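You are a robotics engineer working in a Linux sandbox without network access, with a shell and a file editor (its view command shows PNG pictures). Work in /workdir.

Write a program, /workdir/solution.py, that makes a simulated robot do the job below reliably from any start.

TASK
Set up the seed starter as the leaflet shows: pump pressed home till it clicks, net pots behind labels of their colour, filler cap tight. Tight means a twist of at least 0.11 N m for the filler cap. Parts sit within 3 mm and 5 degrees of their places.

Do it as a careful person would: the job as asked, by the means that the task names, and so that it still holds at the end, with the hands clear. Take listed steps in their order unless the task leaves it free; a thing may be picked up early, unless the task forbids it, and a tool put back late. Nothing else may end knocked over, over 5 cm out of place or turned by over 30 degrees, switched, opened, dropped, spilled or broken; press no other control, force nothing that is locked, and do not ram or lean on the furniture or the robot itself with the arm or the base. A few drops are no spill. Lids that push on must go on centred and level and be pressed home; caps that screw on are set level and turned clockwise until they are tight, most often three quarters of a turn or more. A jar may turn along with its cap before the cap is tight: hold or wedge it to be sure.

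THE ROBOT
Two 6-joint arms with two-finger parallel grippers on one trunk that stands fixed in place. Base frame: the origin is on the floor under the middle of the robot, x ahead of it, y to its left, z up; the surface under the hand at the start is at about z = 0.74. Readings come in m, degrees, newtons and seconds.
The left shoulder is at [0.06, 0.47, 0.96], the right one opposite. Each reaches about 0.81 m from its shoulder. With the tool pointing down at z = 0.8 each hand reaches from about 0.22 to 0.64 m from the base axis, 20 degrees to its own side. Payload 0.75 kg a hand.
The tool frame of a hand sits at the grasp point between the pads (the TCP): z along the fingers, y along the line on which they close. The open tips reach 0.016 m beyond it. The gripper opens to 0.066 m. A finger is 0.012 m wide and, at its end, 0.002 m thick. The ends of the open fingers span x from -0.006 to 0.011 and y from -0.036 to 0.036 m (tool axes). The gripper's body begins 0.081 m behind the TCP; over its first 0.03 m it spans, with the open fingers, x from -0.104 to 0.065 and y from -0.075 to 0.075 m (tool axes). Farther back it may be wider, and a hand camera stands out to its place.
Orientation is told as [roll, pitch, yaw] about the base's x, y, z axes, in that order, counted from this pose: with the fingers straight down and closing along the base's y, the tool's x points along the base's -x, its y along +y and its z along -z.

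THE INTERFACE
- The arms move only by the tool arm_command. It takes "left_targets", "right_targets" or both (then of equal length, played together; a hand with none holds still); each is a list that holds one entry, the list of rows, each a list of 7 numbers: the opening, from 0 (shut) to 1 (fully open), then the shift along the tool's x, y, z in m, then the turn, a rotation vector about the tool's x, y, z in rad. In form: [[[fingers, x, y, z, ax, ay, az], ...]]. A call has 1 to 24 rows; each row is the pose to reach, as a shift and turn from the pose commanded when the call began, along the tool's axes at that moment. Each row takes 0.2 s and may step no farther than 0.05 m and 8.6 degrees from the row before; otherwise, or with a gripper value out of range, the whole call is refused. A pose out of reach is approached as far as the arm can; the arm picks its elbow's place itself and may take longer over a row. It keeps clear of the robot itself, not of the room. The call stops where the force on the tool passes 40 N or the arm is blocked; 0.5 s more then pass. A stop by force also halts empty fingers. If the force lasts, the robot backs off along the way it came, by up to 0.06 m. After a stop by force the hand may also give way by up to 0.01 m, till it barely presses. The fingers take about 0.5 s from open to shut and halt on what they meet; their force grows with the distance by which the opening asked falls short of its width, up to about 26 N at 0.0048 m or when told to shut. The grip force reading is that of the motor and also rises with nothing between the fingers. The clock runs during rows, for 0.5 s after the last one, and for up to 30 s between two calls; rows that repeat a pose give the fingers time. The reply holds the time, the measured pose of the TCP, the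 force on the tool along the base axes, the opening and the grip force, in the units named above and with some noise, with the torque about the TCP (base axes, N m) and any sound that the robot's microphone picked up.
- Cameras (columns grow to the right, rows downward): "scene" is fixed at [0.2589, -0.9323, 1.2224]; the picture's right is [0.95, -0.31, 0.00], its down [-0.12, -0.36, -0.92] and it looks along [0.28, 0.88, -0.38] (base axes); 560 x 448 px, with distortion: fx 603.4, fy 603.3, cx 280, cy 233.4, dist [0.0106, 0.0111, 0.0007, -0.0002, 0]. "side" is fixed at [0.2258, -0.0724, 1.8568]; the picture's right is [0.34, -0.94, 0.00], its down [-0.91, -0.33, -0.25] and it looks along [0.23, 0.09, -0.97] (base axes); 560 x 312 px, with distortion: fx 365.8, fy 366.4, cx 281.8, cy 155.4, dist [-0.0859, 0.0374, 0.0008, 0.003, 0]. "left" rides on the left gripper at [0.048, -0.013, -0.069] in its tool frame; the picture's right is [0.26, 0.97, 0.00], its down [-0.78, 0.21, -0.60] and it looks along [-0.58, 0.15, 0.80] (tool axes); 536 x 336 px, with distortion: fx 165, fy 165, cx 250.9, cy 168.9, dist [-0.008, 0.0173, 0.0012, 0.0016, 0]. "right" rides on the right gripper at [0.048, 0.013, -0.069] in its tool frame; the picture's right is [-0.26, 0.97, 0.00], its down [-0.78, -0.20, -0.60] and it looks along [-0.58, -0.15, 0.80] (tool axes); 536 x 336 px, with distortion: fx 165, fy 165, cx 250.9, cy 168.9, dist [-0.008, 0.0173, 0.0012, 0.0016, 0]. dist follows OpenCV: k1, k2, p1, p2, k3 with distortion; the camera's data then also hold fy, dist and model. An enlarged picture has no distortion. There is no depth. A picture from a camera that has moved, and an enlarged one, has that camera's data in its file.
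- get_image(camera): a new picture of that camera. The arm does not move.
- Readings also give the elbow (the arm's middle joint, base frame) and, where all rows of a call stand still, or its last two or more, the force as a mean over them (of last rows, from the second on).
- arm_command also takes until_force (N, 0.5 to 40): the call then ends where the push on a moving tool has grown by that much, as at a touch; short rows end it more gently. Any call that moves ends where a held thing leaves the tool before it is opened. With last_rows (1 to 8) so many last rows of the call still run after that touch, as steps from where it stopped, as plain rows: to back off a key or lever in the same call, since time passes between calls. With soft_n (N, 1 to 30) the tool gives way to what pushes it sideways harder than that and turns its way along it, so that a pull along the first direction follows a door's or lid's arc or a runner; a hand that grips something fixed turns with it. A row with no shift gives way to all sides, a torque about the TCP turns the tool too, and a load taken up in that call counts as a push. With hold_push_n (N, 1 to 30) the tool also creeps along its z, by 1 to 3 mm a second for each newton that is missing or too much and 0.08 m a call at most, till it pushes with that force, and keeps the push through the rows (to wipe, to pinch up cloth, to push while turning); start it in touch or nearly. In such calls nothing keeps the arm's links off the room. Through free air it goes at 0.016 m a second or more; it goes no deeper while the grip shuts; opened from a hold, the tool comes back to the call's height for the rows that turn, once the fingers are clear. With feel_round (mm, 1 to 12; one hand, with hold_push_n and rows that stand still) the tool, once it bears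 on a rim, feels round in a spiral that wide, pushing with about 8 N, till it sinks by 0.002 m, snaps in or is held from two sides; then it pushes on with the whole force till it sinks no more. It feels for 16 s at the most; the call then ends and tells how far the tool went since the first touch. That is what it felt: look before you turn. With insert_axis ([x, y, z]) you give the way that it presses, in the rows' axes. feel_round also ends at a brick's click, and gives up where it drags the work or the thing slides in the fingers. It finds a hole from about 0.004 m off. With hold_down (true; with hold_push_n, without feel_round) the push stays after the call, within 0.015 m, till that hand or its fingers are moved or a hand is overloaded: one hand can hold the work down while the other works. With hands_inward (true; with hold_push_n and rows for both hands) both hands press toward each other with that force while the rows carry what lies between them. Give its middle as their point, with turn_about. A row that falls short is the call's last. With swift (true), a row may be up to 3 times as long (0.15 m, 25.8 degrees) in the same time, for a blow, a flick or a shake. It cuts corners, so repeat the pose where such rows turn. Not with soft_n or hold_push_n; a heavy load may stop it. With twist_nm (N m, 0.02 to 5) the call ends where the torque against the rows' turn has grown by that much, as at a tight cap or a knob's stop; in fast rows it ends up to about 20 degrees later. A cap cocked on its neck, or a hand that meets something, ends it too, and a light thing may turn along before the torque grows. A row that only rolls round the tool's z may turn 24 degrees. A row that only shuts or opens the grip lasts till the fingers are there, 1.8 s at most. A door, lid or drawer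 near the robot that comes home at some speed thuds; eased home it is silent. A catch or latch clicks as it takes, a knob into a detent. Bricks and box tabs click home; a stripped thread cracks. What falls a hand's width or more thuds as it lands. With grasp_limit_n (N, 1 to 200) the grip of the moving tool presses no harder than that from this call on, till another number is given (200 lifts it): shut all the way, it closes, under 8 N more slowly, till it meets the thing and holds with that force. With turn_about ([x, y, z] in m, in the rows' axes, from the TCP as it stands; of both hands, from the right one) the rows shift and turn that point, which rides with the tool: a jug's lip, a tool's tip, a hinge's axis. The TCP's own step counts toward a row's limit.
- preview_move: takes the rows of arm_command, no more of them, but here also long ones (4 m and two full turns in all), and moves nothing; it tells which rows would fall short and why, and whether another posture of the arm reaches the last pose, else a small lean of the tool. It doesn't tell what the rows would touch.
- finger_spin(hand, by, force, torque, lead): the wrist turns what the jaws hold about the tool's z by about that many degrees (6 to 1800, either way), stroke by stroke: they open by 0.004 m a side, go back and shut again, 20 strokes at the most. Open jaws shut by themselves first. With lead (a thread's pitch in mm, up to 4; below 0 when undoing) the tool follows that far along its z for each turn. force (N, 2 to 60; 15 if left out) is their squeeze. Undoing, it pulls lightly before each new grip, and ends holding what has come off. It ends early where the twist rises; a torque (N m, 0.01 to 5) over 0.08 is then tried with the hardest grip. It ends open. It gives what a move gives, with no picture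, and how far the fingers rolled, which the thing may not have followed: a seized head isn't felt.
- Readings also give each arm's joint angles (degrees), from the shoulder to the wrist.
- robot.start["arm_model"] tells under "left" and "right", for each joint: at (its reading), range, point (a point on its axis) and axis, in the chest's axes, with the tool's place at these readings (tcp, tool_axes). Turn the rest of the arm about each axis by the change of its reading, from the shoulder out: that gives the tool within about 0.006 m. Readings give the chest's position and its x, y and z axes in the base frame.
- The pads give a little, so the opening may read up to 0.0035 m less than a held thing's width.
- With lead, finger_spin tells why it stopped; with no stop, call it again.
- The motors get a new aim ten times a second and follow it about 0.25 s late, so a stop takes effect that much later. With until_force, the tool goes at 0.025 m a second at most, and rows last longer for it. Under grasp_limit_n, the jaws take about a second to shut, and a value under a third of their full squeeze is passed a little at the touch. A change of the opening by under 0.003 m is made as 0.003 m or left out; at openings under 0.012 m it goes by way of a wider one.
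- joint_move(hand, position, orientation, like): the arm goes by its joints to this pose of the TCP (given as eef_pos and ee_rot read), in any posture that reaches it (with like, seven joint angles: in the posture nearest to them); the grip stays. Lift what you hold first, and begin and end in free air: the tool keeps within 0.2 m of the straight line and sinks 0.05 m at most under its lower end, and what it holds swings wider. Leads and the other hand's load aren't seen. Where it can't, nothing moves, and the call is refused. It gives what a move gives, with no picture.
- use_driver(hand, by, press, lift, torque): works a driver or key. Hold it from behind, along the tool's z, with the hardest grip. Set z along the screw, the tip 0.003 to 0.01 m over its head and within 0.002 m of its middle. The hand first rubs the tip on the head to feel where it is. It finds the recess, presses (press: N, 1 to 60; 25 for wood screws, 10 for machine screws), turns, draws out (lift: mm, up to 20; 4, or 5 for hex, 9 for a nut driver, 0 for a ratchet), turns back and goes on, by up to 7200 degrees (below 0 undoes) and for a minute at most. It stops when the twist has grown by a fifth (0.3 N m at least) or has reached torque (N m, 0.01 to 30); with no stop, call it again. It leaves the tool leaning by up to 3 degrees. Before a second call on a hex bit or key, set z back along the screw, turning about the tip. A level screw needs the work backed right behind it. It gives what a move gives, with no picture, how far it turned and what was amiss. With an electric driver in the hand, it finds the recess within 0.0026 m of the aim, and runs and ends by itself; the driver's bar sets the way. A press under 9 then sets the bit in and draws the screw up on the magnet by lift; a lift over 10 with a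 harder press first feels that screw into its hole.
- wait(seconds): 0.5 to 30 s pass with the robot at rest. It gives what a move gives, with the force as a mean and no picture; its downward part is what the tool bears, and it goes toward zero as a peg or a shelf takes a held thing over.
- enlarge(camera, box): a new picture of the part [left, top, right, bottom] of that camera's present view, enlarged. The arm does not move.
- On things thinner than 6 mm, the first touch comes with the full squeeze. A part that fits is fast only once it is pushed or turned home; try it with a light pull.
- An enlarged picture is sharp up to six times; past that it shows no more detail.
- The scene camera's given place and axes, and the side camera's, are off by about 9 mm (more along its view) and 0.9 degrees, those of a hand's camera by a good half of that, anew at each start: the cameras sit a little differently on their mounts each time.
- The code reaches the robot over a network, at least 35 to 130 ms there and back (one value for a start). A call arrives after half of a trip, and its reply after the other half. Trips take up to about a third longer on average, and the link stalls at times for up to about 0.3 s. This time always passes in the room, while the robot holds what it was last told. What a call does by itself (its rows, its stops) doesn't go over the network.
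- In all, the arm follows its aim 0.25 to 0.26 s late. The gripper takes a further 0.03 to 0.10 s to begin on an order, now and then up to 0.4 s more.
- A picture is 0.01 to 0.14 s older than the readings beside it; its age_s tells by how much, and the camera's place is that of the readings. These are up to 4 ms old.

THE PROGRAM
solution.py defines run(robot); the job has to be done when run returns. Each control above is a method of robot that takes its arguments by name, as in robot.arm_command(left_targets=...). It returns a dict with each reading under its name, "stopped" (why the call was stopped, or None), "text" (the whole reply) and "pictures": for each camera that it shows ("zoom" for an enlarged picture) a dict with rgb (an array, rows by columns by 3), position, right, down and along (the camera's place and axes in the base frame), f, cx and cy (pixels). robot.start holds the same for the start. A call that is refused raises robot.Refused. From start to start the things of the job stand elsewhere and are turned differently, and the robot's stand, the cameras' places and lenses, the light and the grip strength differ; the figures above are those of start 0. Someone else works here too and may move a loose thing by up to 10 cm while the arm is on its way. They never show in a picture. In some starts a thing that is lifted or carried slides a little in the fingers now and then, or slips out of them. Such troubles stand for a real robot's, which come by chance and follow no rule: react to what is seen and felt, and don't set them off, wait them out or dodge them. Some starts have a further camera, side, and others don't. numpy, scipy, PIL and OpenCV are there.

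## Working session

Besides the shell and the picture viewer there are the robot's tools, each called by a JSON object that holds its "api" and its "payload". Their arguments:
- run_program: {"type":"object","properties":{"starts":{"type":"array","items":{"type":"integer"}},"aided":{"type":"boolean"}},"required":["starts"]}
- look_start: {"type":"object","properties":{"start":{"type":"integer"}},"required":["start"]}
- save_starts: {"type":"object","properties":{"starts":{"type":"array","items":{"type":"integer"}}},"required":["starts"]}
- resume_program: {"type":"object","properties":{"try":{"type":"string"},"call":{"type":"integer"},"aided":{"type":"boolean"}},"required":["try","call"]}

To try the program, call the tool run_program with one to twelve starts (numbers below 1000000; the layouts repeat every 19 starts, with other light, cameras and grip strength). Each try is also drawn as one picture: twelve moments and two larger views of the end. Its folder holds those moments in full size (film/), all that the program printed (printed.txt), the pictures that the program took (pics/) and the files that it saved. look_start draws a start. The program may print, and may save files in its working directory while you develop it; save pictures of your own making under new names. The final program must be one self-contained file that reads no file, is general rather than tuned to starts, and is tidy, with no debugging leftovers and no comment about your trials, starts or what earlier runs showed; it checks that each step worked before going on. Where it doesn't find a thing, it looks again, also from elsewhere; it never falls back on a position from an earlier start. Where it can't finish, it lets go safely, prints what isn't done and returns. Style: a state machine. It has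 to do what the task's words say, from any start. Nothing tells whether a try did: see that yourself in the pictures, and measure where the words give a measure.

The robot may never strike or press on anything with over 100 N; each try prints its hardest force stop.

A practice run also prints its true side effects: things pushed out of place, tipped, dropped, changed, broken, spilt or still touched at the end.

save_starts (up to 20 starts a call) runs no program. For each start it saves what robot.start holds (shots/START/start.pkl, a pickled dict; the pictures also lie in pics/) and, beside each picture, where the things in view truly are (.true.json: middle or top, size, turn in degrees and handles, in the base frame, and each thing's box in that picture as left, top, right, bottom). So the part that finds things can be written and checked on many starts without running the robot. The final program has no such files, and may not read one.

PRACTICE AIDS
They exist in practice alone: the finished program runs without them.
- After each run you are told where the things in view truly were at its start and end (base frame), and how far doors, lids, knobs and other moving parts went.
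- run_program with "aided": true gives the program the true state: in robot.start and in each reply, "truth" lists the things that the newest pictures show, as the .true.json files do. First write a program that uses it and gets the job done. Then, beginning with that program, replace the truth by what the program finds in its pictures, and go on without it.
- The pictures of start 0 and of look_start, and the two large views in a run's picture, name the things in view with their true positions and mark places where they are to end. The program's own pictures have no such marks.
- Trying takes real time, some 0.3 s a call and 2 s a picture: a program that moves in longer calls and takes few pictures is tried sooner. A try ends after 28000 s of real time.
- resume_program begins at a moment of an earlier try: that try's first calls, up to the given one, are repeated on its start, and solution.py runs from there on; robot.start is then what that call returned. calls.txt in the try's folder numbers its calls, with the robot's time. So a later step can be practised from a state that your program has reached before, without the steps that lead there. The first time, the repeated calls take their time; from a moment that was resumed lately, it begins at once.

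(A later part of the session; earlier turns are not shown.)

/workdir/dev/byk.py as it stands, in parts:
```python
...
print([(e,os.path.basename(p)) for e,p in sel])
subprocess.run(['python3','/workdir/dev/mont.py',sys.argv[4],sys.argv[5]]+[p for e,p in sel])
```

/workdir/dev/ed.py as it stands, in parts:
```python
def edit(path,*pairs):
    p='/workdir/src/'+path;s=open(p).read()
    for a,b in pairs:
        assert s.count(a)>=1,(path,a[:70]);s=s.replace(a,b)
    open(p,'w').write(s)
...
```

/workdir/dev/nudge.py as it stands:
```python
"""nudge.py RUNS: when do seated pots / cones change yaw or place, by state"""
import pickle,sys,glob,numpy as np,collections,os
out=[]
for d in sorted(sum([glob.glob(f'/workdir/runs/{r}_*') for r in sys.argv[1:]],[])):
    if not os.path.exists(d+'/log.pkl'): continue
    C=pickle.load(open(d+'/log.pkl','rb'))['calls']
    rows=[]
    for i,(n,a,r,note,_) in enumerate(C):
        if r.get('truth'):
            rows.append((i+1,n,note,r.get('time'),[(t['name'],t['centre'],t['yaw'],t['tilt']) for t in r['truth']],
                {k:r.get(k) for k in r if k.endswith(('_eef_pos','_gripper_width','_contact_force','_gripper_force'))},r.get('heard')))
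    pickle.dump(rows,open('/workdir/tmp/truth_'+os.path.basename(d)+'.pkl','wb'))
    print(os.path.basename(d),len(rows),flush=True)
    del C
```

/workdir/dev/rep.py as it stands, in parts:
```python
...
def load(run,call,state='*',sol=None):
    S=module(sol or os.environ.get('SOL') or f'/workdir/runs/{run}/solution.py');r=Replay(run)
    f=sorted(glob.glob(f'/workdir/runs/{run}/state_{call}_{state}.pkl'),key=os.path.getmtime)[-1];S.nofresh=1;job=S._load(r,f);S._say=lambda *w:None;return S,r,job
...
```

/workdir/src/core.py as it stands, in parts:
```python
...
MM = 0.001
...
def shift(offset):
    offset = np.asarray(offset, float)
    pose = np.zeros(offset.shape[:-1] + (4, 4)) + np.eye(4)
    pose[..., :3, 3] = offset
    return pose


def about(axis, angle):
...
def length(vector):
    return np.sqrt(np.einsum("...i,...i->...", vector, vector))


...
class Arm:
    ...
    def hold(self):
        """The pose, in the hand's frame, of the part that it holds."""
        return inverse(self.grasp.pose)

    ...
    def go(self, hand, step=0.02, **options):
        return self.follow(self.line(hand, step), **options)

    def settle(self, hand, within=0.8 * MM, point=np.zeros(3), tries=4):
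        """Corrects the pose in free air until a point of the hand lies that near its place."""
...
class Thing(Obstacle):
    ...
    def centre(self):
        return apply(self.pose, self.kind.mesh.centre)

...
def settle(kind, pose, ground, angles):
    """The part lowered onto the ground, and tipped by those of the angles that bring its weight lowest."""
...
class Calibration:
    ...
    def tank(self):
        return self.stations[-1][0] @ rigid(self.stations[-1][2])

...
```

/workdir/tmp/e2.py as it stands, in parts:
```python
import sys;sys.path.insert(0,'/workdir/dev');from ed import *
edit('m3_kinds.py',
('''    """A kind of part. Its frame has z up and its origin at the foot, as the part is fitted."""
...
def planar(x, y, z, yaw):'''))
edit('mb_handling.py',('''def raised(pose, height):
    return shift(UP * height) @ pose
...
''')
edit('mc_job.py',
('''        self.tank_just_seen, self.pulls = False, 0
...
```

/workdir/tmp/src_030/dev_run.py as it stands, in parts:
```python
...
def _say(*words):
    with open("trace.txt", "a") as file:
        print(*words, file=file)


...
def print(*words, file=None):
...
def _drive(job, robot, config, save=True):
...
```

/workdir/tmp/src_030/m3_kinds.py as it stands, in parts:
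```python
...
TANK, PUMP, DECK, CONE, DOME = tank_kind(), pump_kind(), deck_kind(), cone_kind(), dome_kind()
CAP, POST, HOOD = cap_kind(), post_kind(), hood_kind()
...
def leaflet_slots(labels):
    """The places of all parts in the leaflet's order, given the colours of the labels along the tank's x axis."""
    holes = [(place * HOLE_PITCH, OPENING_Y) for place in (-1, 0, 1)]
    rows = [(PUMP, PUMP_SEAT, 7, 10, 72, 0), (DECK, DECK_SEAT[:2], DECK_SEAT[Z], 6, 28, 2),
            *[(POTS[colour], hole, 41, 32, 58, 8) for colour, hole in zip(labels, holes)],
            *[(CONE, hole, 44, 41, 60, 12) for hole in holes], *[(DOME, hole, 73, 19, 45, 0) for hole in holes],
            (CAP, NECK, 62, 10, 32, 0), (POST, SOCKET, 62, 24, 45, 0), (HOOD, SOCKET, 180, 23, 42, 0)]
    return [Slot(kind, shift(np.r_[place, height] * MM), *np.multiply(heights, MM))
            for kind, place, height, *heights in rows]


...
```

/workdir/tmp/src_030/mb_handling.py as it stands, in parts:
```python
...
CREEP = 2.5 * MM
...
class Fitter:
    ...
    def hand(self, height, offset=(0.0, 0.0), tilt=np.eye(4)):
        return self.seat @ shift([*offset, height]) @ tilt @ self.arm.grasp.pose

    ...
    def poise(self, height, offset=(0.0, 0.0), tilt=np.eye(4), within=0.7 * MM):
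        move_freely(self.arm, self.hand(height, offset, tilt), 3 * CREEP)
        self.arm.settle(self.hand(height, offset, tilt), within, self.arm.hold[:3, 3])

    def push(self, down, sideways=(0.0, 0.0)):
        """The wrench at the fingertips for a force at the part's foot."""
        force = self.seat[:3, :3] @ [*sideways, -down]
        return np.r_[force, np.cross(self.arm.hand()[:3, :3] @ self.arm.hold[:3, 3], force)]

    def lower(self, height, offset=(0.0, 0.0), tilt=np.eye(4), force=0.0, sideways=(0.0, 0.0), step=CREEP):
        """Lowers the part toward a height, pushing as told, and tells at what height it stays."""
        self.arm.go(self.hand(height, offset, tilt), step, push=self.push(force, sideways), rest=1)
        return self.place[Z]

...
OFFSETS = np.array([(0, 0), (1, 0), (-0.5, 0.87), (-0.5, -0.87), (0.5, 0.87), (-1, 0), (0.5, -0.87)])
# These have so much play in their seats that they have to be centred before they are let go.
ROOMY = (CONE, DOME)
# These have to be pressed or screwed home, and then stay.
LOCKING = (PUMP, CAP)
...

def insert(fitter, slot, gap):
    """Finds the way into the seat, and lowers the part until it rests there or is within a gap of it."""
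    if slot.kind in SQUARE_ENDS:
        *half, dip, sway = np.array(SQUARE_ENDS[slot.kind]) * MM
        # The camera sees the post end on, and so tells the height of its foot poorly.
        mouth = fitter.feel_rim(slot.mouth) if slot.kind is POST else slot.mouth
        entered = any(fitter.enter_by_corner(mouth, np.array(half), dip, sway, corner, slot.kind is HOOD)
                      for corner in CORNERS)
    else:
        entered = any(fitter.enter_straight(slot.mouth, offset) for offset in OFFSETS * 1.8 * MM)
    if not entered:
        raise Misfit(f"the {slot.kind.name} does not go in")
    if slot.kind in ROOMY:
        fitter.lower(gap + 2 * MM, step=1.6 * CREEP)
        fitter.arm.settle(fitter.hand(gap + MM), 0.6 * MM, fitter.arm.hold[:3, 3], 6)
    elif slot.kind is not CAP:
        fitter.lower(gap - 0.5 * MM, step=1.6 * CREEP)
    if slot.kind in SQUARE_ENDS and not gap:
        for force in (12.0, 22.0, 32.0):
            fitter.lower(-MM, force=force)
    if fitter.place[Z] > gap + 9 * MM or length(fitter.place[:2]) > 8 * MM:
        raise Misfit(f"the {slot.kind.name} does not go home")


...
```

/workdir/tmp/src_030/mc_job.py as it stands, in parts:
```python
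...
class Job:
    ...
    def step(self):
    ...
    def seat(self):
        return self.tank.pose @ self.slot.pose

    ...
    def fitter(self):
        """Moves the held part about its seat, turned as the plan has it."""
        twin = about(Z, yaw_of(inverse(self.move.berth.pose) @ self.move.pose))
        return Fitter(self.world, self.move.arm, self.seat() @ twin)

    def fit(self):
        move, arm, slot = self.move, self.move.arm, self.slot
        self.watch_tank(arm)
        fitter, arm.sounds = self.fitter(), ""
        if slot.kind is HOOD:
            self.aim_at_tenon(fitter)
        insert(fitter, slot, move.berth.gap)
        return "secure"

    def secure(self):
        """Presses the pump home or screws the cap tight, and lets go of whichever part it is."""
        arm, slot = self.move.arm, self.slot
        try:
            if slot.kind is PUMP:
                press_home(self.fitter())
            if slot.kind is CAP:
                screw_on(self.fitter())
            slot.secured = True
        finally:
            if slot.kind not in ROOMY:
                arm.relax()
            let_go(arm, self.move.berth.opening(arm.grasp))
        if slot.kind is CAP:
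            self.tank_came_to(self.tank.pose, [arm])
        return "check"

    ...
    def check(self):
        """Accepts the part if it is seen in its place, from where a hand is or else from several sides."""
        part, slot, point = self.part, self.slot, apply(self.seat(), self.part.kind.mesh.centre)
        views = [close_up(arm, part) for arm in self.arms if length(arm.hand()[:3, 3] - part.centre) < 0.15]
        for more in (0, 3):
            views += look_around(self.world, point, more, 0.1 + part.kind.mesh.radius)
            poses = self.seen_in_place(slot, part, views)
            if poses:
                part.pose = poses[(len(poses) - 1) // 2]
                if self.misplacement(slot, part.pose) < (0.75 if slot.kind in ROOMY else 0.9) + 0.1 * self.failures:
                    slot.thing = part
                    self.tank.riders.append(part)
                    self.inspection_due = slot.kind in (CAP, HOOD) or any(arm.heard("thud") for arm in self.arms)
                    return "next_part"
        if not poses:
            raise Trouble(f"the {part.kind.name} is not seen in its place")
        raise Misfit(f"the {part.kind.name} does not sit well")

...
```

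```bash
cd /workdir; for r in runs/031_*; do echo $r; grep -E "^(EVENT|END)|TROUBLE" $r/trace.txt | cut -c1-400; grep -E "^C[0-9]" $r/trace.txt | tail -3 | cut -c1-220; done
```

```text
runs/031_start165
EVENT rise [('green net pot', [0.276, 0.064, 0.803], [0.276, 0.063, 0.803], -149.0, -156.0, 0), ('peat cone', [0.276, 0.062, 0.808], [0.275, 0.061, 0.808], 81.0, 75.0, 0)]
EVENT rise [('green net pot', [0.276, 0.062, 0.803], [0.276, 0.063, 0.808], -150.0, -152.0, 13), ('peat cone', [0.275, 0.063, 0.808], [0.275, 0.063, 0.813], 80.0, 79.0, 13)]
END after 52 cycles, events 2
C50 #796 off 0.4 | poise [1, 0, 17] t2 F[0, 0, -1] | enter [1, -1, 4] t2 F[1, 0, 2] | settle [0, -1, 1] t2 F[0, 0, 0] | rise [1, -1, 16] t2 F[1, 0, -2]
C51 #805 off 1.7 | poise [2, -1, 18] t2 F[0, 1, 1] | enter [0, -1, 1] t2 F[0, 1, 2] | settle [-1, 0, 2] t2 F[-2, -4, 0] | rise [-1, 0, 17] t1 F[1, 0, -1]
C52 #813 off 2.1 | poise [-5, 1, 17] t2 F[0, 0, -2] | enter [-3, 2, 11] t1 F[-1, -1, 6] | settle [-1, 0, 0] t0 F[0, 1, 6] | rise [-2, -4, 4] t1 F[1, 2, -2]
runs/031_start190
  TROUBLE pick: the right hand was stopped: stopped in row 6 (right hand): the held thing left the tool; the commanded pose is now the measured one
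END after 76 cycles, events 0
C74 #1070 off 2.3 | poise [0, 2, 18] t2 F[1, -2, -1] | enter [1, 3, 4] t10 F[1, 0, 3] | settle [0, 2, 3] t8 F[1, -2, 3] | rise [0, 1, 17] t8 F[0, 0, -3]
C75 #1079 off 0.1 | poise [0, 1, 18] t8 F[0, -1, 0] | enter [1, 1, 3] t8 F[0, 0, 4] | settle [0, 1, 2] t6 F[1, 4, 2] | rise [0, 0, 16] t7 F[0, 0, -2]
C76 #1087 off 2.2 | poise [1, 0, 17] t6 F[1, 2, -1] | enter [1, 0, 3] t6 F[0, 2, 1] | settle [1, 0, 2] t5 F[-1, 0, 0] | rise [1, -3, 13] t6 F[-1, 0, -4]
runs/031_start191
EVENT settle [('purple net pot', [0.287, -0.001, 0.803], [0.289, 0.0, 0.803], 163.0, 141.0, 0)]
END after 54 cycles, events 1
C52 #770 off 1.3 | poise [-2, 1, 23] t4 F[-1, -1, -1] | enter [-2, 1, 10] t4 F[0, 0, 1] | settle [0, 1, 7] t4 F[2, 4, -1] | rise [0, 1, 25] t4 F[-1, 0, -2]
C53 #784 off 1.5 | poise [0, -1, 23] t2 F[-2, -5, 0] | enter [0, 0, 8] t2 F[0, 0, 1] | settle [0, 0, 6] t2 F[1, 3, 0] | rise [0, 1, 21] t2 F[0, 1, -2]
C54 #793 off 1.2 | poise [2, 4, 22] t2 F[3, 3, -2] | enter [2, 6, 12] t2 F[1, 1, 4] | settle [0, 2, 3] t8 F[-2, -4, 1] | rise [-1, -1, 14] t7 F[1, 0, -2]
runs/031_start194
END after 16 cycles, events 0
C14 #438 off 1.4 | poise [0, 2, 18] t0 F[-1, -2, 0] | enter [1, 1, 4] t1 F[1, 0, 1] | settle [0, 0, 2] t1 F[1, 2, 1] | rise [0, 1, 14] t2 F[0, 0, -2]
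C15 #444 off 2.0 | poise [0, -1, 18] t1 F[1, 2, -1] | enter [0, -1, 3] t0 F[0, 1, 2] | settle [0, -1, 3] t0 F[0, 1, 2] | rise [-1, -2, 17] t0 F[0, 0, -3]
C16 #449 off 2.4 | poise [1, 5, 18] t0 F[2, 5, 0] | enter [2, 7, 6] t17 F[-1, -1, 3] | settle [2, 7, 6] t16 F[0, 3, 9] | rise [2, 3, 12] t17 F[1, 1, -2]
runs/031_start196
EVENT rise [('green net pot', [0.28, 0.067, 0.803], [0.279, 0.068, 0.808], -34.0, -33.0, 14), ('peat cone', [0.28, 0.068, 0.808], [0.28, 0.067, 0.813], -67.0, -66.0, 14)]
END after 19 cycles, events 1
C17 #498 off 1.1 | poise [0, 2, 18] t1 F[-2, -4, -1] | enter [0, 1, 5] t1 F[0, 1, 1] | settle [0, 1, 3] t1 F[-1, 0, 0] | rise [0, 1, 17] t1 F[0, 1, -2]
C18 #508 off 2.6 | poise [2, -2, 18] t1 F[1, 1, -1] | enter [1, 0, 5] t1 F[1, 1, 1] | settle [1, 0, 2] t0 F[0, 3, 0] | rise [0, -1, 17] t0 F[0, 0, -2]
C19 #518 off 0.4 | poise [-2, 1, 19] t0 F[-1, -2, 0] | enter [-2, 4, 12] t1 F[-1, -1, 6] | settle [-2, 0, 1] t4 F[0, 1, 4] | rise [-2, -5, 4] t7 F[1, 2, -3]
runs/031_start200
END after 41 cycles, events 0
C39 #679 off 1.3 | poise [-2, 1, 18] t1 F[-1, -2, 0] | enter [-1, 0, 3] t2 F[1, 0, 1] | settle [0, 2, 2] t2 F[0, -1, 0] | rise [0, 1, 17] t2 F[1, 0, -3]
C40 #688 off 0.2 | poise [1, -2, 17] t2 F[-1, -2, -2] | enter [1, 1, 3] t2 F[1, 0, 1] | settle [0, 0, 1] t1 F[1, 2, 0] | rise [0, 0, 16] t1 F[1, 1, -2]
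C41 #702 off 1.7 | poise [2, 1, 19] t1 F[0, -1, 0] | enter [3, 4, 11] t3 F[0, 0, 6] | settle [1, 0, 0] t0 F[0, 0, -1] | rise [0, -3, 9] t1 F[1, 1, -2]
runs/031_start204
END after 3 cycles, events 0
C1 #305 off 0.4 | poise [2, -1, 19] t0 F[0, 0, -1] | enter [0, 0, 4] t1 F[0, 1, 2] | settle [-1, -1, 1] t0 F[-2, -5, 0] | rise [0, -1, 15] t0 F[1, -1, -2]
C2 #315 off 2.0 | poise [-2, 1, 18] t0 F[4, 4, -1] | enter [-1, 0, 3] t0 F[0, 1, 2] | settle [0, 0, 3] t1 F[0, 2, 0] | rise [0, 0, 18] t1 F[1, 1, -2]
C3 #321 off 1.3 | poise [3, 1, 18] t1 F[-4, -4, 0] | enter [5, 3, 11] t3 F[0, 0, 7] | settle [0, -1, 1] t3 F[1, 2, 3] | rise [-1, -3, 6] t3 F[2, 2, -2]
runs/031_start221
END after 0 cycles, events 0
C0 #318 off 2.4 | poise [2, 0, 17] t1 F[1, 0, -1] | enter [3, 0, 10] t4 F[-2, -4, 6] | settle [1, -1, 2] t5 F[-2, -3, 1] | rise [0, -3, 8] t5 F[1, 0, 0]
```

```bash
cd /workdir; dev/L dev/nudge.py 031 | tr '\n' ';'; cat > dev/nudge4.py <<'E'
import pickle,sys,glob,numpy as np,collections
for f in sorted(glob.glob('/workdir/tmp/truth_*.pkl')):
    R=pickle.load(open(f,'rb'))
    for a,b in zip(R,R[1:]):
        def seated(t): return (('net pot' in t[0] and abs(t[1][2]-.803)<.0015) or (t[0]=='peat cone' and abs(t[1][2]-.808)<.0015) or (t[0]=='sprouting dome' and abs(t[1][2]-.832)<.0005)) and t[3]<3 and t[1][0]<.36 and abs(t[1][1])<.12
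        S=[t for t in a[4] if seated(t)]
        ch=[]
        for t in S:
            m=[u for u in b[4] if u[0]==t[0]]
            if not m: continue
            u=min(m,key=lambda u:np.linalg.norm(np.subtract(u[1],t[1])))
            d=np.subtract(u[1],t[1])*1000; dy=(u[2]-t[2]+180)%360-180
            if np.abs(d).max()>40: continue
            if abs(dy)>3: ch.append((t[0][:6],round(t[1][1]*1000),d.round().astype(int).tolist(),dy))
        if ch: print(f[19:-4],b[0],b[2],ch)
E
dev/L dev/nudge4.py | cut -c1-240; grep -B2 -A2 "^EVENT" runs/031_start191/trace.txt | cut -c1-220
```

```text
031_start165 823;031_start190 1097;031_start191 803;031_start194 459;031_start196 525;031_start200 712;031_start204 328;031_start221 325;023_start61 831 carry lamp hood [('sprout', -4, [1, 0, 0], -5.0)]
027_start165 519 fit dome [('green ', 62, [3, 15, 30], -37.0), ('sprout', 61, [19, -26, 11], 92.0), ('purple', -2, [-1, 10, 25], 4.0), ('peat c', -66, [0, 0, 0], 39.0), ('orange', -67, [-1, 1, 0], -4.0), ('peat c', -1, [1, 14, 20], -17.0), 
031_start165 667 carry dome [('green ', 64, [0, -1, 0], -7.0), ('peat c', 62, [-1, -1, 0], -6.0)]
031_start190 577 carry dome [('peat c', 65, [-1, 0, 0], 4.0)]
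031_start191 580 carry dome [('peat c', 63, [0, -1, 0], 5.0), ('purple', -1, [2, 1, 1], -22.0)]
031_start196 256 secure green net pot [('green ', 68, [-2, 0, 0], 4.0)]
031_start200 574 carry dome [('peat c', 66, [1, 2, 0], -5.0), ('purple', 3, [3, 0, 0], 5.0)]
     lower to 2.0  -> [-1.6  1.4  2.7] [0.2, -0.2, 2.2]  
C29 #576 off 2.2 | poise [-1, 3, 24] t1 F[0, 0, -1] | enter [-1, 3, 10] t2 F[0, 0, 2] | settle [-2, 3, 8] t12 F[1, 2, 1]
EVENT settle [('purple net pot', [0.287, -0.001, 0.803], [0.289, 0.0, 0.803], 163.0, 141.0, 0)]
 | rise [-2, 4, 23] t12 F[0, 0, -2]
     lower to 2.0  -> [0.2 0.9 5.7] [0.5, -0.7, 2.5]  
```

```bash
cd /workdir; cat > tmp/q2.py <<'E'
import pickle,sys,numpy as np
for run,c in (('031_start191',580),('031_start200',574),('031_start190',577)):
    R=pickle.load(open(f'/workdir/tmp/truth_{run}.pkl','rb'))
    print(run)
    for r in R:
        if c-3<=r[0]<=c+1:
            side=[s for s in('left','right') if abs(r[5].get(s+'_gripper_width',0)-.046)<.003 and r[5][s+'_gripper_force']>2]
            s=side[0] if side else 'left'
            print(' ',r[0],r[3],r[5].get(s+'_eef_pos'),r[5].get(s+'_contact_force'),r[5].get(s+'_gripper_width'),r[6])
            print('     ',[(t[0][:6],[round(x*1000) for x in t[1]],int(t[2]),t[3]) for t in r[4] if t[1][0]<.33 and abs(t[1][1])<.1])
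E
dev/L tmp/q2.py; for r in 190 191 200 165 196 194; do grep -hE "^C[0-9]" runs/031_start$r/trace.txt | python3 -c "
import sys,re
for l in sys.stdin:
    t=[int(x) for x in re.findall(r' t(\d+) ',l)]
    if len(t)>2 and max(t[1]-t[0],t[2]-t[1])>3: print($r,l.strip()[:200])
"; done
```

```text
031_start191
  577 791.6 [0.2964, 0.0553, 0.8561] [-2.5, -5.7, -1.3] 0.0463 None
      [('seed s', [310, -1, 783], -91, 0), ('grow d', [288, -2, 804], 88, 0), ('green ', [291, 63, 803], -51, 0), ('peat c', [290, 63, 808], 125, 0), ('purple', [287, -1, 803], 163, 0), ('sprout', [290, 67, 856], 65, 1)]
  578 792.4 [0.2966, 0.0543, 0.8561] [0.2, -0.5, -1.3] 0.0463 None
      [('seed s', [310, -1, 783], -91, 0), ('grow d', [288, -2, 804], 88, 0), ('green ', [291, 63, 803], -51, 0), ('peat c', [290, 63, 808], 125, 0), ('purple', [287, -1, 803], 163, 0), ('sprout', [290, 66, 856], 65, 1)]
  579 794.0 [0.2964, 0.0541, 0.842] [0.2, -0.2, 2.2] 0.0463 None
      [('seed s', [310, -1, 783], -91, 0), ('grow d', [288, -2, 804], 88, 0), ('green ', [291, 63, 803], -51, 0), ('peat c', [290, 63, 808], 125, 0), ('purple', [287, -1, 803], 163, 0), ('sprout', [290, 66, 842], 65, 2)]
  580 794.8 [0.296, 0.0539, 0.8401] [0.3, 1.7, 0.3] 0.0462 None
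      [('seed s', [310, -1, 783], -91, 0), ('grow d', [288, -1, 804], 88, 0), ('green ', [291, 63, 803], -50, 0), ('peat c', [290, 62, 808], 130, 0), ('purple', [289, 0, 804], 141, 2), ('sprout', [289, 67, 840], 62, 12)]
  581 795.6 [0.2967, 0.0544, 0.8422] [-3.0, -5.0, 0.6] 0.0461 None
      [('seed s', [310, -1, 783], -91, 0), ('grow d', [288, -1, 804], 88, 0), ('green ', [291, 63, 803], -52, 1), ('peat c', [291, 62, 808], 129, 1), ('purple', [289, 0, 803], 141, 0), ('sprout', [290, 67, 842], 62, 12)]
031_start200
  571 759.4 [0.2944, 0.0677, 0.848] [0.8, -0.3, 1.6] 0.046 None
      [('seed s', [320, 3, 783], -89, 0), ('grow d', [297, 3, 804], 91, 0), ('green ', [296, 66, 803], -39, 0), ('peat c', [296, 65, 808], -115, 0), ('purple', [296, 3, 803], 149, 0), ('sprout', [297, 68, 835], -41, 9)]
  572 760.2 [0.2952, 0.0682, 0.8475] [-2.0, -5.0, 1.6] 0.0458 None
      [('seed s', [320, 3, 783], -89, 0), ('grow d', [297, 3, 804], 91, 0), ('green ', [296, 66, 803], -40, 0), ('peat c', [296, 65, 808], -115, 0), ('purple', [296, 3, 803], 149, 0), ('sprout', [297, 68, 835], -41, 7)]
  573 761.0 [0.2959, 0.0682, 0.8474] [0.9, 3.2, -0.3] 0.0458 None
      [('seed s', [320, 3, 783], -89, 0), ('grow d', [297, 3, 804], 91, 0), ('green ', [297, 67, 803], -40, 0), ('peat c', [297, 66, 808], -115, 0), ('purple', [296, 3, 803], 149, 0), ('sprout', [298, 68, 835], -41, 7)]
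  574 761.7 [0.2952, 0.0686, 0.8475] [1.1, 4.4, -0.6] 0.0458 None
      [('seed s', [320, 3, 783], -89, 0), ('grow d', [299, 3, 804], 91, 0), ('green ', [298, 67, 803], -39, 0), ('peat c', [298, 68, 808], -120, 0), ('purple', [299, 3, 803], 154, 0), ('sprout', [298, 69, 835], -41, 6)]
  575 763.7 [0.2948, 0.0682, 0.8615] [-0.3, -1.1, -2.6] 0.0458 None
      [('seed s', [320, 3, 783], -89, 0), ('grow d', [299, 3, 804], 91, 0), ('green ', [297, 67, 803], -39, 0), ('peat c', [298, 68, 808], -120, 0), ('purple', [299, 3, 803], 154, 0), ('sprout', [297, 68, 849], -41, 7)]
031_start190
  574 829.6 [0.2533, 0.0733, 0.8639] [-0.2, -2.2, -1.6] 0.0456 None
      [('seed s', [286, 3, 783], -87, 0), ('grow d', [263, 1, 804], 93, 0), ('green ', [261, 66, 803], -156, 0), ('sprout', [258, 66, 851], 101, 6), ('purple', [263, 1, 803], -152, 0), ('peat c', [261, 65, 808], 102, 0)]
  575 830.4 [0.2551, 0.0729, 0.862] [2.0, 5.7, 0.4] 0.0456 None
      [('seed s', [286, 3, 783], -87, 0), ('grow d', [263, 1, 804], 93, 0), ('green ', [261, 66, 803], -156, 0), ('sprout', [259, 66, 849], 101, 6), ('purple', [263, 1, 803], -152, 0), ('peat c', [261, 65, 808], 102, 0)]
  576 831.2 [0.2539, 0.0731, 0.8633] [-0.2, -1.5, -1.3] 0.0456 None
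      [('seed s', [286, 3, 783], -87, 0), ('grow d', [263, 1, 804], 93, 0), ('green ', [261, 66, 803], -156, 0), ('sprout', [258, 66, 850], 101, 6), ('purple', [263, 1, 803], -152, 0), ('peat c', [261, 65, 808], 102, 0)]
  577 832.8 [0.2543, 0.0731, 0.8506] [1.0, 0.2, 1.6] 0.0456 None
      [('seed s', [286, 3, 783], -87, 0), ('grow d', [263, 1, 804], 93, 0), ('green ', [259, 65, 803], -154, 0), ('sprout', [258, 66, 837], 102, 3), ('purple', [263, 1, 803], -152, 0), ('peat c', [260, 65, 808], 106, 0)]
  578 833.5 [0.254, 0.0736, 0.8482] [0.7, 0.3, 1.1] 0.0456 None
      [('seed s', [286, 3, 783], -87, 0), ('grow d', [263, 1, 804], 93, 0), ('green ', [259, 65, 803], -156, 0), ('sprout', [258, 66, 835], 101, 3), ('purple', [263, 1, 803], -152, 0), ('peat c', [260, 64, 808], 105, 0)]
190 C5 #483 off 2.5 | poise [3, 1, 18] t1 F[0, 0, 0] | enter [2, 1, 4] t9 F[0, 0, 1] | settle [1, 0, 2] t4 F[1, 1, -2] | rise [1, 0, 17] t4 F[0, 1, -2]
190 C7 #498 off 2.1 | poise [2, 5, 20] t2 F[1, 2, 1] | enter [1, 3, 4] t11 F[1, 0, 2] | settle [1, 1, 3] t3 F[-1, -2, -2] | rise [1, 1, 20] t3 F[1, 0, -3]
190 C14 #561 off 1.4 | poise [0, 2, 17] t0 F[0, -2, -1] | enter [0, 2, 4] t7 F[0, 1, 1] | settle [0, 2, 3] t7 F[-1, 0, 1] | rise [0, 2, 17] t6 F[0, 1, -3]
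190 C17 #590 off 2.1 | poise [-1, 2, 17] t1 F[0, -1, -1] | enter [-1, 2, 4] t5 F[0, 1, 1] | settle [0, 1, 2] t4 F[1, 4, 0] | rise [-1, 1, 18] t3 F[1, 0, -3]
190 C21 #620 off 1.7 | poise [2, 3, 18] t4 F[0, 1, -1] | enter [1, 2, 5] t9 F[0, 1, 1] | settle [0, 1, 2] t5 F[1, 1, 0] | rise [1, 1, 18] t5 F[0, 0, -2]
190 C74 #1070 off 2.3 | poise [0, 2, 18] t2 F[1, -2, -1] | enter [1, 3, 4] t10 F[1, 0, 3] | settle [0, 2, 3] t8 F[1, -2, 3] | rise [0, 1, 17] t8 F[0, 0, -3]
191 C1 #332 off 1.9 | poise [0, 4, 20] t0 F[2, 4, 0] | enter [-1, 3, 4] t10 F[0, 0, 1] | settle [0, 2, 3] t6 F[3, 5, 0] | rise [0, 2, 18] t5 F[1, 1, -2]
191 C29 #576 off 2.2 | poise [-1, 3, 24] t1 F[0, 0, -1] | enter [-1, 3, 10] t2 F[0, 0, 2] | settle [-2, 3, 8] t12 F[1, 2, 1]
191 C47 #726 off 2.4 | poise [1, 3, 24] t2 F[-2, -3, 0] | enter [0, 4, 10] t4 F[-1, 0, 2] | settle [0, 3, 6] t9 F[2, 4, 0] | rise [-1, 4, 21] t9 F[0, 0, -1]
191 C54 #793 off 1.2 | poise [2, 4, 22] t2 F[3, 3, -2] | enter [2, 6, 12] t2 F[1, 1, 4] | settle [0, 2, 3] t8 F[-2, -4, 1] | rise [-1, -1, 14] t7 F[1, 0, -2]
200 C4 #377 off 2.5 | poise [3, 2, 19] t1 F[-2, -3, 0] | enter [2, 4, 6] t13 F[0, 0, 2] | settle [1, 2, 4] t9 F[1, 2, 0] | rise [1, 2, 17] t9 F[1, 0, -2]
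200 C26 #567 off 1.3 | poise [2, 1, 18] t1 F[-1, -1, 0] | enter [1, 2, 3] t9 F[1, 0, 2] | settle [0, 2, 3] t6 F[1, 4, -1] | rise [0, 1, 17] t7 F[0, -1, -3]
200 C29 #592 off 1.2 | poise [2, 2, 18] t1 F[-1, -2, 0] | enter [2, 1, 2] t6 F[0, -1, 2] | settle [0, 1, 2] t5 F[2, 1, 0] | rise [0, 1, 17] t5 F[0, 1, -2]
165 C3 #370 off 2.1 | poise [-1, 3, 18] t1 F[-3, -4, 0] | enter [0, 2, 3] t5 F[0, 0, 1] | settle [0, 0, 3] t0 F[0, -2, -1] | rise [1, 0, 19] t0 F[-1, 0, -2]
165 C8 #417 off 2.3 | poise [1, -4, 18] t1 F[-2, -5, 0] | enter [0, -1, 2] t5 F[0, 0, 3] | settle [0, -1, 2] t5 F[0, 0, 3] | rise [0, -2, 17] t5 F[0, 1, -1]
165 C16 #488 off 1.2 | poise [2, 2, 19] t3 F[-2, -5, 0] | enter [1, 3, 5] t11 F[1, 1, 1] | settle [1, 2, 3] t8 F[-1, -3, 3] | rise [1, 1, 18] t7 F[0, 0, -2]
165 C22 #537 off 1.9 | poise [1, 2, 19] t1 F[2, 3, -1] | enter [1, 2, 3] t6 F[-1, 1, 1] | settle [1, 1, 2] t5 F[-3, -4, 1] | rise [0, 2, 18] t5 F[0, 0, -2]
165 C25 #563 off 1.2 | poise [2, 2, 19] t1 F[0, 0, -1] | enter [0, 3, 3] t8 F[-1, 0, 2] | settle [0, 2, 3] t8 F[0, 0, 2] | rise [0, 2, 17] t8 F[0, 0, -2]
165 C38 #683 off 2.4 | poise [-3, 2, 18] t1 F[2, 4, -1] | enter [-3, 4, 10] t3 F[-1, -1, 7] | settle [-4, 5, 8] t9 F[0, 0, 10] | rise [-3, 1, 15] t10 F[0, 1, -2]
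196 C3 #366 off 1.7 | poise [2, 2, 18] t1 F[0, 0, 0] | enter [3, 3, 8] t8 F[1, 1, 3] | settle [1, 1, 5] t2 F[-1, -3, 0] | rise [1, 1, 19] t3 F[0, 0, -2]
196 C6 #399 off 1.7 | poise [2, 2, 18] t0 F[-1, -1, -2] | enter [5, 5, 10] t8 F[0, -2, 3] | settle [2, 1, 3] t7 F[0, 1, 2] | rise [1, 1, 15] t8 F[0, -1, -2]
194 C6 #375 off 1.6 | poise [0, 2, 21] t0 F[-2, -5, 0] | enter [0, 2, 3] t7 F[0, 1, 1] | settle [1, 0, 2] t4 F[-1, -2, 1] | rise [0, 0, 16] t4 F[0, 0, -2]
194 C16 #449 off 2.4 | poise [1, 5, 18] t0 F[2, 5, 0] | enter [2, 7, 6] t17 F[-1, -1, 3] | settle [2, 7, 6] t16 F[0, 3, 9] | rise [2, 3, 12] t17 F[1, 1, -2]
```

```bash
cd /workdir; cat dev/ed.py; cat src/m9_planning.py | sed -n 1,125p
```

```text
def edit(path,*pairs):
    p='/workdir/src/'+path;s=open(p).read()
    for a,b in pairs:
        assert s.count(a)>=1,(path,a[:70]);s=s.replace(a,b)
    open(p,'w').write(s)
def between(path,start,end,new):
    p='/workdir/src/'+path;s=open(p).read();a=s.index(start);b=s.index(end,a+1) if end else len(s)
    open(p,'w').write(s[:a]+new+s[b:])
# ------------------------------------------------------------------------------ planning

STANDOFF = 55 * MM
LEAST_ROOM = 1.5 * MM
REGRASP_COST = 9.0
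WORK_SPOTS = [(0.38, 0.27), (0.38, -0.27), (0.42, 0.0)]


@dataclass(eq=False)
class Berth:
    """A pose in which a part is picked up or put down.

    The part is free once it has risen by `rise`; the fingers open by `play` on each side.
    `toll` is the cost of leaving the part here for good. Only a berth on the tank has a `gap`,
    which is how far it lies above the part's seat.
    """
    pose: np.ndarray
    rise: float = 25 * MM
    play: float = 8 * MM
    toll: float = np.inf
    gap: float = None
    cost: float = 0.0

    @property
    def snug(self):
        return self.gap is not None

    def opening(self, grip):
        return min(grip.width + 2 * self.play, WIDE_OPEN)


@dataclass(eq=False)
class Move:
    """The next thing to do with a part: an arm picks it up, or puts it down, with the part in this pose."""
    arm: Arm
    grip: Grip
    berth: Berth
    pose: np.ndarray
    cost: float


def reach_cost(arm, hands):
    """What it costs to hold the hand in each pose, leaving aside what is in its way."""
    return strain(arm.solve(hands)) + 1.2 * (np.pi - lean_of(hands)) ** 2


def access_cost(world, arm, thing, berth, grip, hands):
    """What it costs to reach each pose of the hand, with the ways to it and away from it."""
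    ways = [hands @ shift(-UP * STANDOFF * part) for part in (0, 0.3, 0.6, 1)]
    joints = arm.solve(np.array(ways + [shift(UP * berth.rise * part) @ hands for part in (0.5, 1)]))
    cost = reach_cost(arm, hands) - strain(joints[0]).clip(0, 99) + strain(joints).max(0)
    cost[np.ptp(joints, axis=0).max(-1) > 40 * DEG] = np.inf
    usable = np.isfinite(cost)
    if usable.any():
        rooms = world.rooms(arm, joints[:, usable], berth.opening(grip), (thing, *world.arms)).min(1)
        cost[usable] += np.where(rooms > LEAST_ROOM, 5 * np.exp(-rooms / (4 * MM)), np.inf).sum(0)
    return cost


def plan_move(world, thing, berths):
    """The first move of the cheapest way to take a part from the first berth to one where it may stay.

    The way may lead over other berths, to change the grip or the hand. Costs are first reckoned
    without obstacles, and made exact wherever the cheapest way passes. None if there is no way.
    """
    kind, holder = thing.kind, world.holder(thing)
    grips = kind.grips + ([holder.grasp] if holder else [])
    poses = np.array([berth.pose for berth in berths])[:, None] @ kind.twins
    hands = poses[:, None] @ np.array([grip.pose for grip in grips])[:, None]
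    lowest = (hands[..., Z, :3] @ HAND_CORNERS.T).min(-1) + hands[..., Z, 3]
    extra = np.array([[berth.cost + (grip.cost if grip.fits or not berth.snug else np.inf) for grip in grips]
                      for berth in berths])[..., None]
    costs = np.stack([np.where(lowest > TABLE_TOP, reach_cost(arm, hands) + extra, np.inf) for arm in world.arms], 1)
    exact = np.zeros(costs.shape[:3], bool)
    if holder:
        costs[0], exact[0] = np.inf, True
        costs[0, world.arms.index(holder), -1] = 0
    while True:
        total, way = cheapest_way(costs.min(-1), np.array([berth.toll for berth in berths]), bool(holder))
        if not np.isfinite(total):
            return None
        unchecked = [step for step in way if not exact[step]]
        if not unchecked:
            berth, arm, grip = step = way[1 if holder else 0]
            return Move(world.arms[arm], grips[grip], berths[berth], poses[berth, costs[step].argmin()], total)
        for berth, arm, grip in unchecked:
            exact[berth, arm, grip] = True
            costs[berth, arm, grip] = extra[berth, grip] + access_cost(
                world, world.arms[arm], thing, berths[berth], grips[grip], hands[berth, grip])


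def cheapest_way(costs, tolls, held):
    """The least total cost over up to four carries, and the (berth, arm, grip) of each pick and put."""
    puts = costs.reshape(len(costs), -1).copy()
    picks = costs.copy()
    picks[1:, :, -1] += np.inf if held else 0
    picks, puts[0] = picks.reshape(puts.shape), np.inf
    reached, ways = np.r_[0, np.full(len(costs) - 1, np.inf)], [[]] * len(costs)
    best = np.inf, []
    for _ in range(4):
        lifted = reached[:, None] + picks
        source, carried = lifted.argmin(0), lifted.min(0) + puts
        ways = [ways[source[hold]] + [(source[hold], hold), (berth, hold)]
                for berth, hold in enumerate(carried.argmin(1))]
        reached = carried.min(1)
        if (reached + tolls).min() < best[0]:
            best = (reached + tolls).min(), ways[(reached + tolls).argmin()]
        reached = reached + REGRASP_COST
    return best[0], [(berth, *divmod(hold, costs.shape[2])) for berth, hold in best[1]]


def free_berths(world, thing, keep_clear=(), toll=np.inf):
    """Level places with room around them where a part can be put down, for each way in which it can rest."""
    kind, floor = thing.kind, CELLS[::2, ::2] + (MAT_TOP + 6 * MM) * UP
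    obstacles = world.obstacles((thing, TABLE, world.mat, *world.arms)) + world.doubts + list(keep_clear)
    room = np.min([obstacle.distance(floor) for obstacle in obstacles], 0) * world.table[::2, ::2]
    spots = floor[6:-20:4, 40:-40:4].reshape(-1, 3)
    spots[:, Z] = world.ground(spots)
    berths = []
    for rest in kind.rests:
        turns = full_turn(12) if abs(rest[Z, Z]) < 0.9 else full_turn(12)[:12 // kind.symmetry if kind.symmetry else 1]
        for pose in about(Z, turns) @ rest:
            poses = shift(spots) @ pose
            clear = cell_values(room, apply(poses, kind.points)).min(1)
            usable = (clear > 10 * MM) & world.rests_level(kind, poses, 6 * MM)
```

```bash
cd /workdir; cat > tmp/e1.py <<'E'
import sys;sys.path.insert(0,'/workdir/dev')
from ed import *
edit('m3_kinds.py',("(DOME, hole, 73, 19, 45, 0)","(DOME, hole, 73, 12, 45, 0)"))
edit('mb_handling.py',
('''    def push(self, down, sideways=(0.0, 0.0)):''','''    def centre(self, height):
        """Centres the part, which hangs free, as finely as the arm can."""
        self.arm.settle(self.hand(height), 0.6 * MM, self.arm.hold[:3, 3], 8)

    def push(self, down, sideways=(0.0, 0.0)):'''),
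('''# These have so much play in their seats that they have to be centred before they are let go.
ROOMY = (CONE, DOME)
''','''# These are let go while they hang centred in or over their seats, and slide the rest of the way.
SLIDING = (CONE, DOME)
'''),
('''def insert(fitter, slot, gap):''','''def hang_over(fitter, slot):
    """Brings a dome just over the rim of its pot: taken farther by the hand, it drags the pot and the deck about."""
    fitter.poise(slot.mouth + 4 * MM, within=1.5 * MM)
    fitter.centre(slot.mouth + MM)


def insert(fitter, slot, gap):'''),
('''    if slot.kind in ROOMY:
        fitter.lower(gap + 2 * MM, step=1.6 * CREEP)
        fitter.arm.settle(fitter.hand(gap + MM), 0.6 * MM, fitter.arm.hold[:3, 3], 6)
    elif slot.kind is not CAP:''','''    if slot.kind is CONE:
        fitter.lower(gap + 2 * MM, step=1.6 * CREEP)
        fitter.centre(gap + MM)
    elif slot.kind not in (CAP, DOME):'''))
edit('mc_job.py',
('''        insert(fitter, slot, move.berth.gap)
''','''        if slot.kind is DOME and self.failures % 2 == 0:
            hang_over(fitter, slot)
        else:
            insert(fitter, slot, move.berth.gap)
'''),
("if slot.kind not in ROOMY:","if slot.kind not in SLIDING:"),
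("(0.75 if slot.kind in ROOMY else 0.9)","(0.75 if slot.kind is CONE else 0.9)"))
E
python3 tmp/e1.py; grep -n ROOMY src/m*.py
cat > src/dev_x.py <<'E'
_all_slots = leaflet_slots
_hang = hang_over
_extra = [np.zeros(2)]


def leaflet_slots(labels):
    slots = _all_slots(labels)
    return [slots[i] for i in (1, 2, 3, 5, 8)]


def hang_over(fitter, slot):
    fitter.seat = fitter.seat @ shift([*_extra[0], 0])
    count = fitter.arm.robot.count
    _hang(fitter, slot)
    _say("     HUNG calls", fitter.arm.robot.count - count, (fitter.place / MM).round(1))


def _near(robot, name, point):
    mine = [t for t in robot.truth if name in t["name"]]
    return min(mine, key=lambda t: length((np.array(t["centre"]) - point)[:2])) if mine else None


def experiment(job, robot):
    _drive(job, robot, dict(stop=["fit dome"]), save=False)
    if job.state != "fit":
        return
    rng, point, slot = np.random.default_rng(robot.count), job.seat()[:3, 3], job.slot

    def rel():
        pot, dome = _near(robot, "net pot", point), _near(robot, "dome", point)
        return ((np.array(dome["centre"]) - pot["centre"]) / MM - [0, 0, 29]).round().astype(int).tolist(), dome["tilt"], pot["tilt"]

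    cycle, line = 0, ""
    while cycle < 22 and job.state not in ("finish", "done") and len(job.troubles) < 5:
        state = job.state
        robot.note = state + " dome"
        _say("#%d t%.0f" % (robot.count, max(arm.reply["time"] for arm in job.arms)), state)
        if state == "fit":
            radius, angle = rng.uniform(0, 1.6) * MM * (cycle % 2), rng.uniform(0, 2 * np.pi)
            _extra[0] = radius * np.array([np.cos(angle), np.sin(angle)])
            line = "C%d #%d fails %d extra %.1f" % (cycle, robot.count, job.failures, radius / MM)
        job.step()
        if state == "fit":
            line += " | before %s" % (rel(),)
        if state == "secure":
            line += " | after %s" % (rel(),)
        if state == "check":
            _say(line, "->", job.state)
            if job.state == "next_part":
                cycle, job.troubles, slot.thing = cycle + 1, [], None
                job.tank.riders.remove(job.part)
                job.inspection_due, job.state = False, "plan"
        pot = _near(robot, "net pot", point)
        if job.state == "carry" and (pot["tilt"] > 4 or abs(pot["centre"][2] - .803) > .002):
            _say("POT upset", pot)
            break
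    _say("END after", cycle, "cycles")
E
dev/go.sh '' '' dev_x.py; cd dev; ./L smoke.py a 029_start196:560:680 2>&1 | tail -12
```

```text
{"resume": "", "stop": [], "only": []}
029_start196 25 states 8s
```

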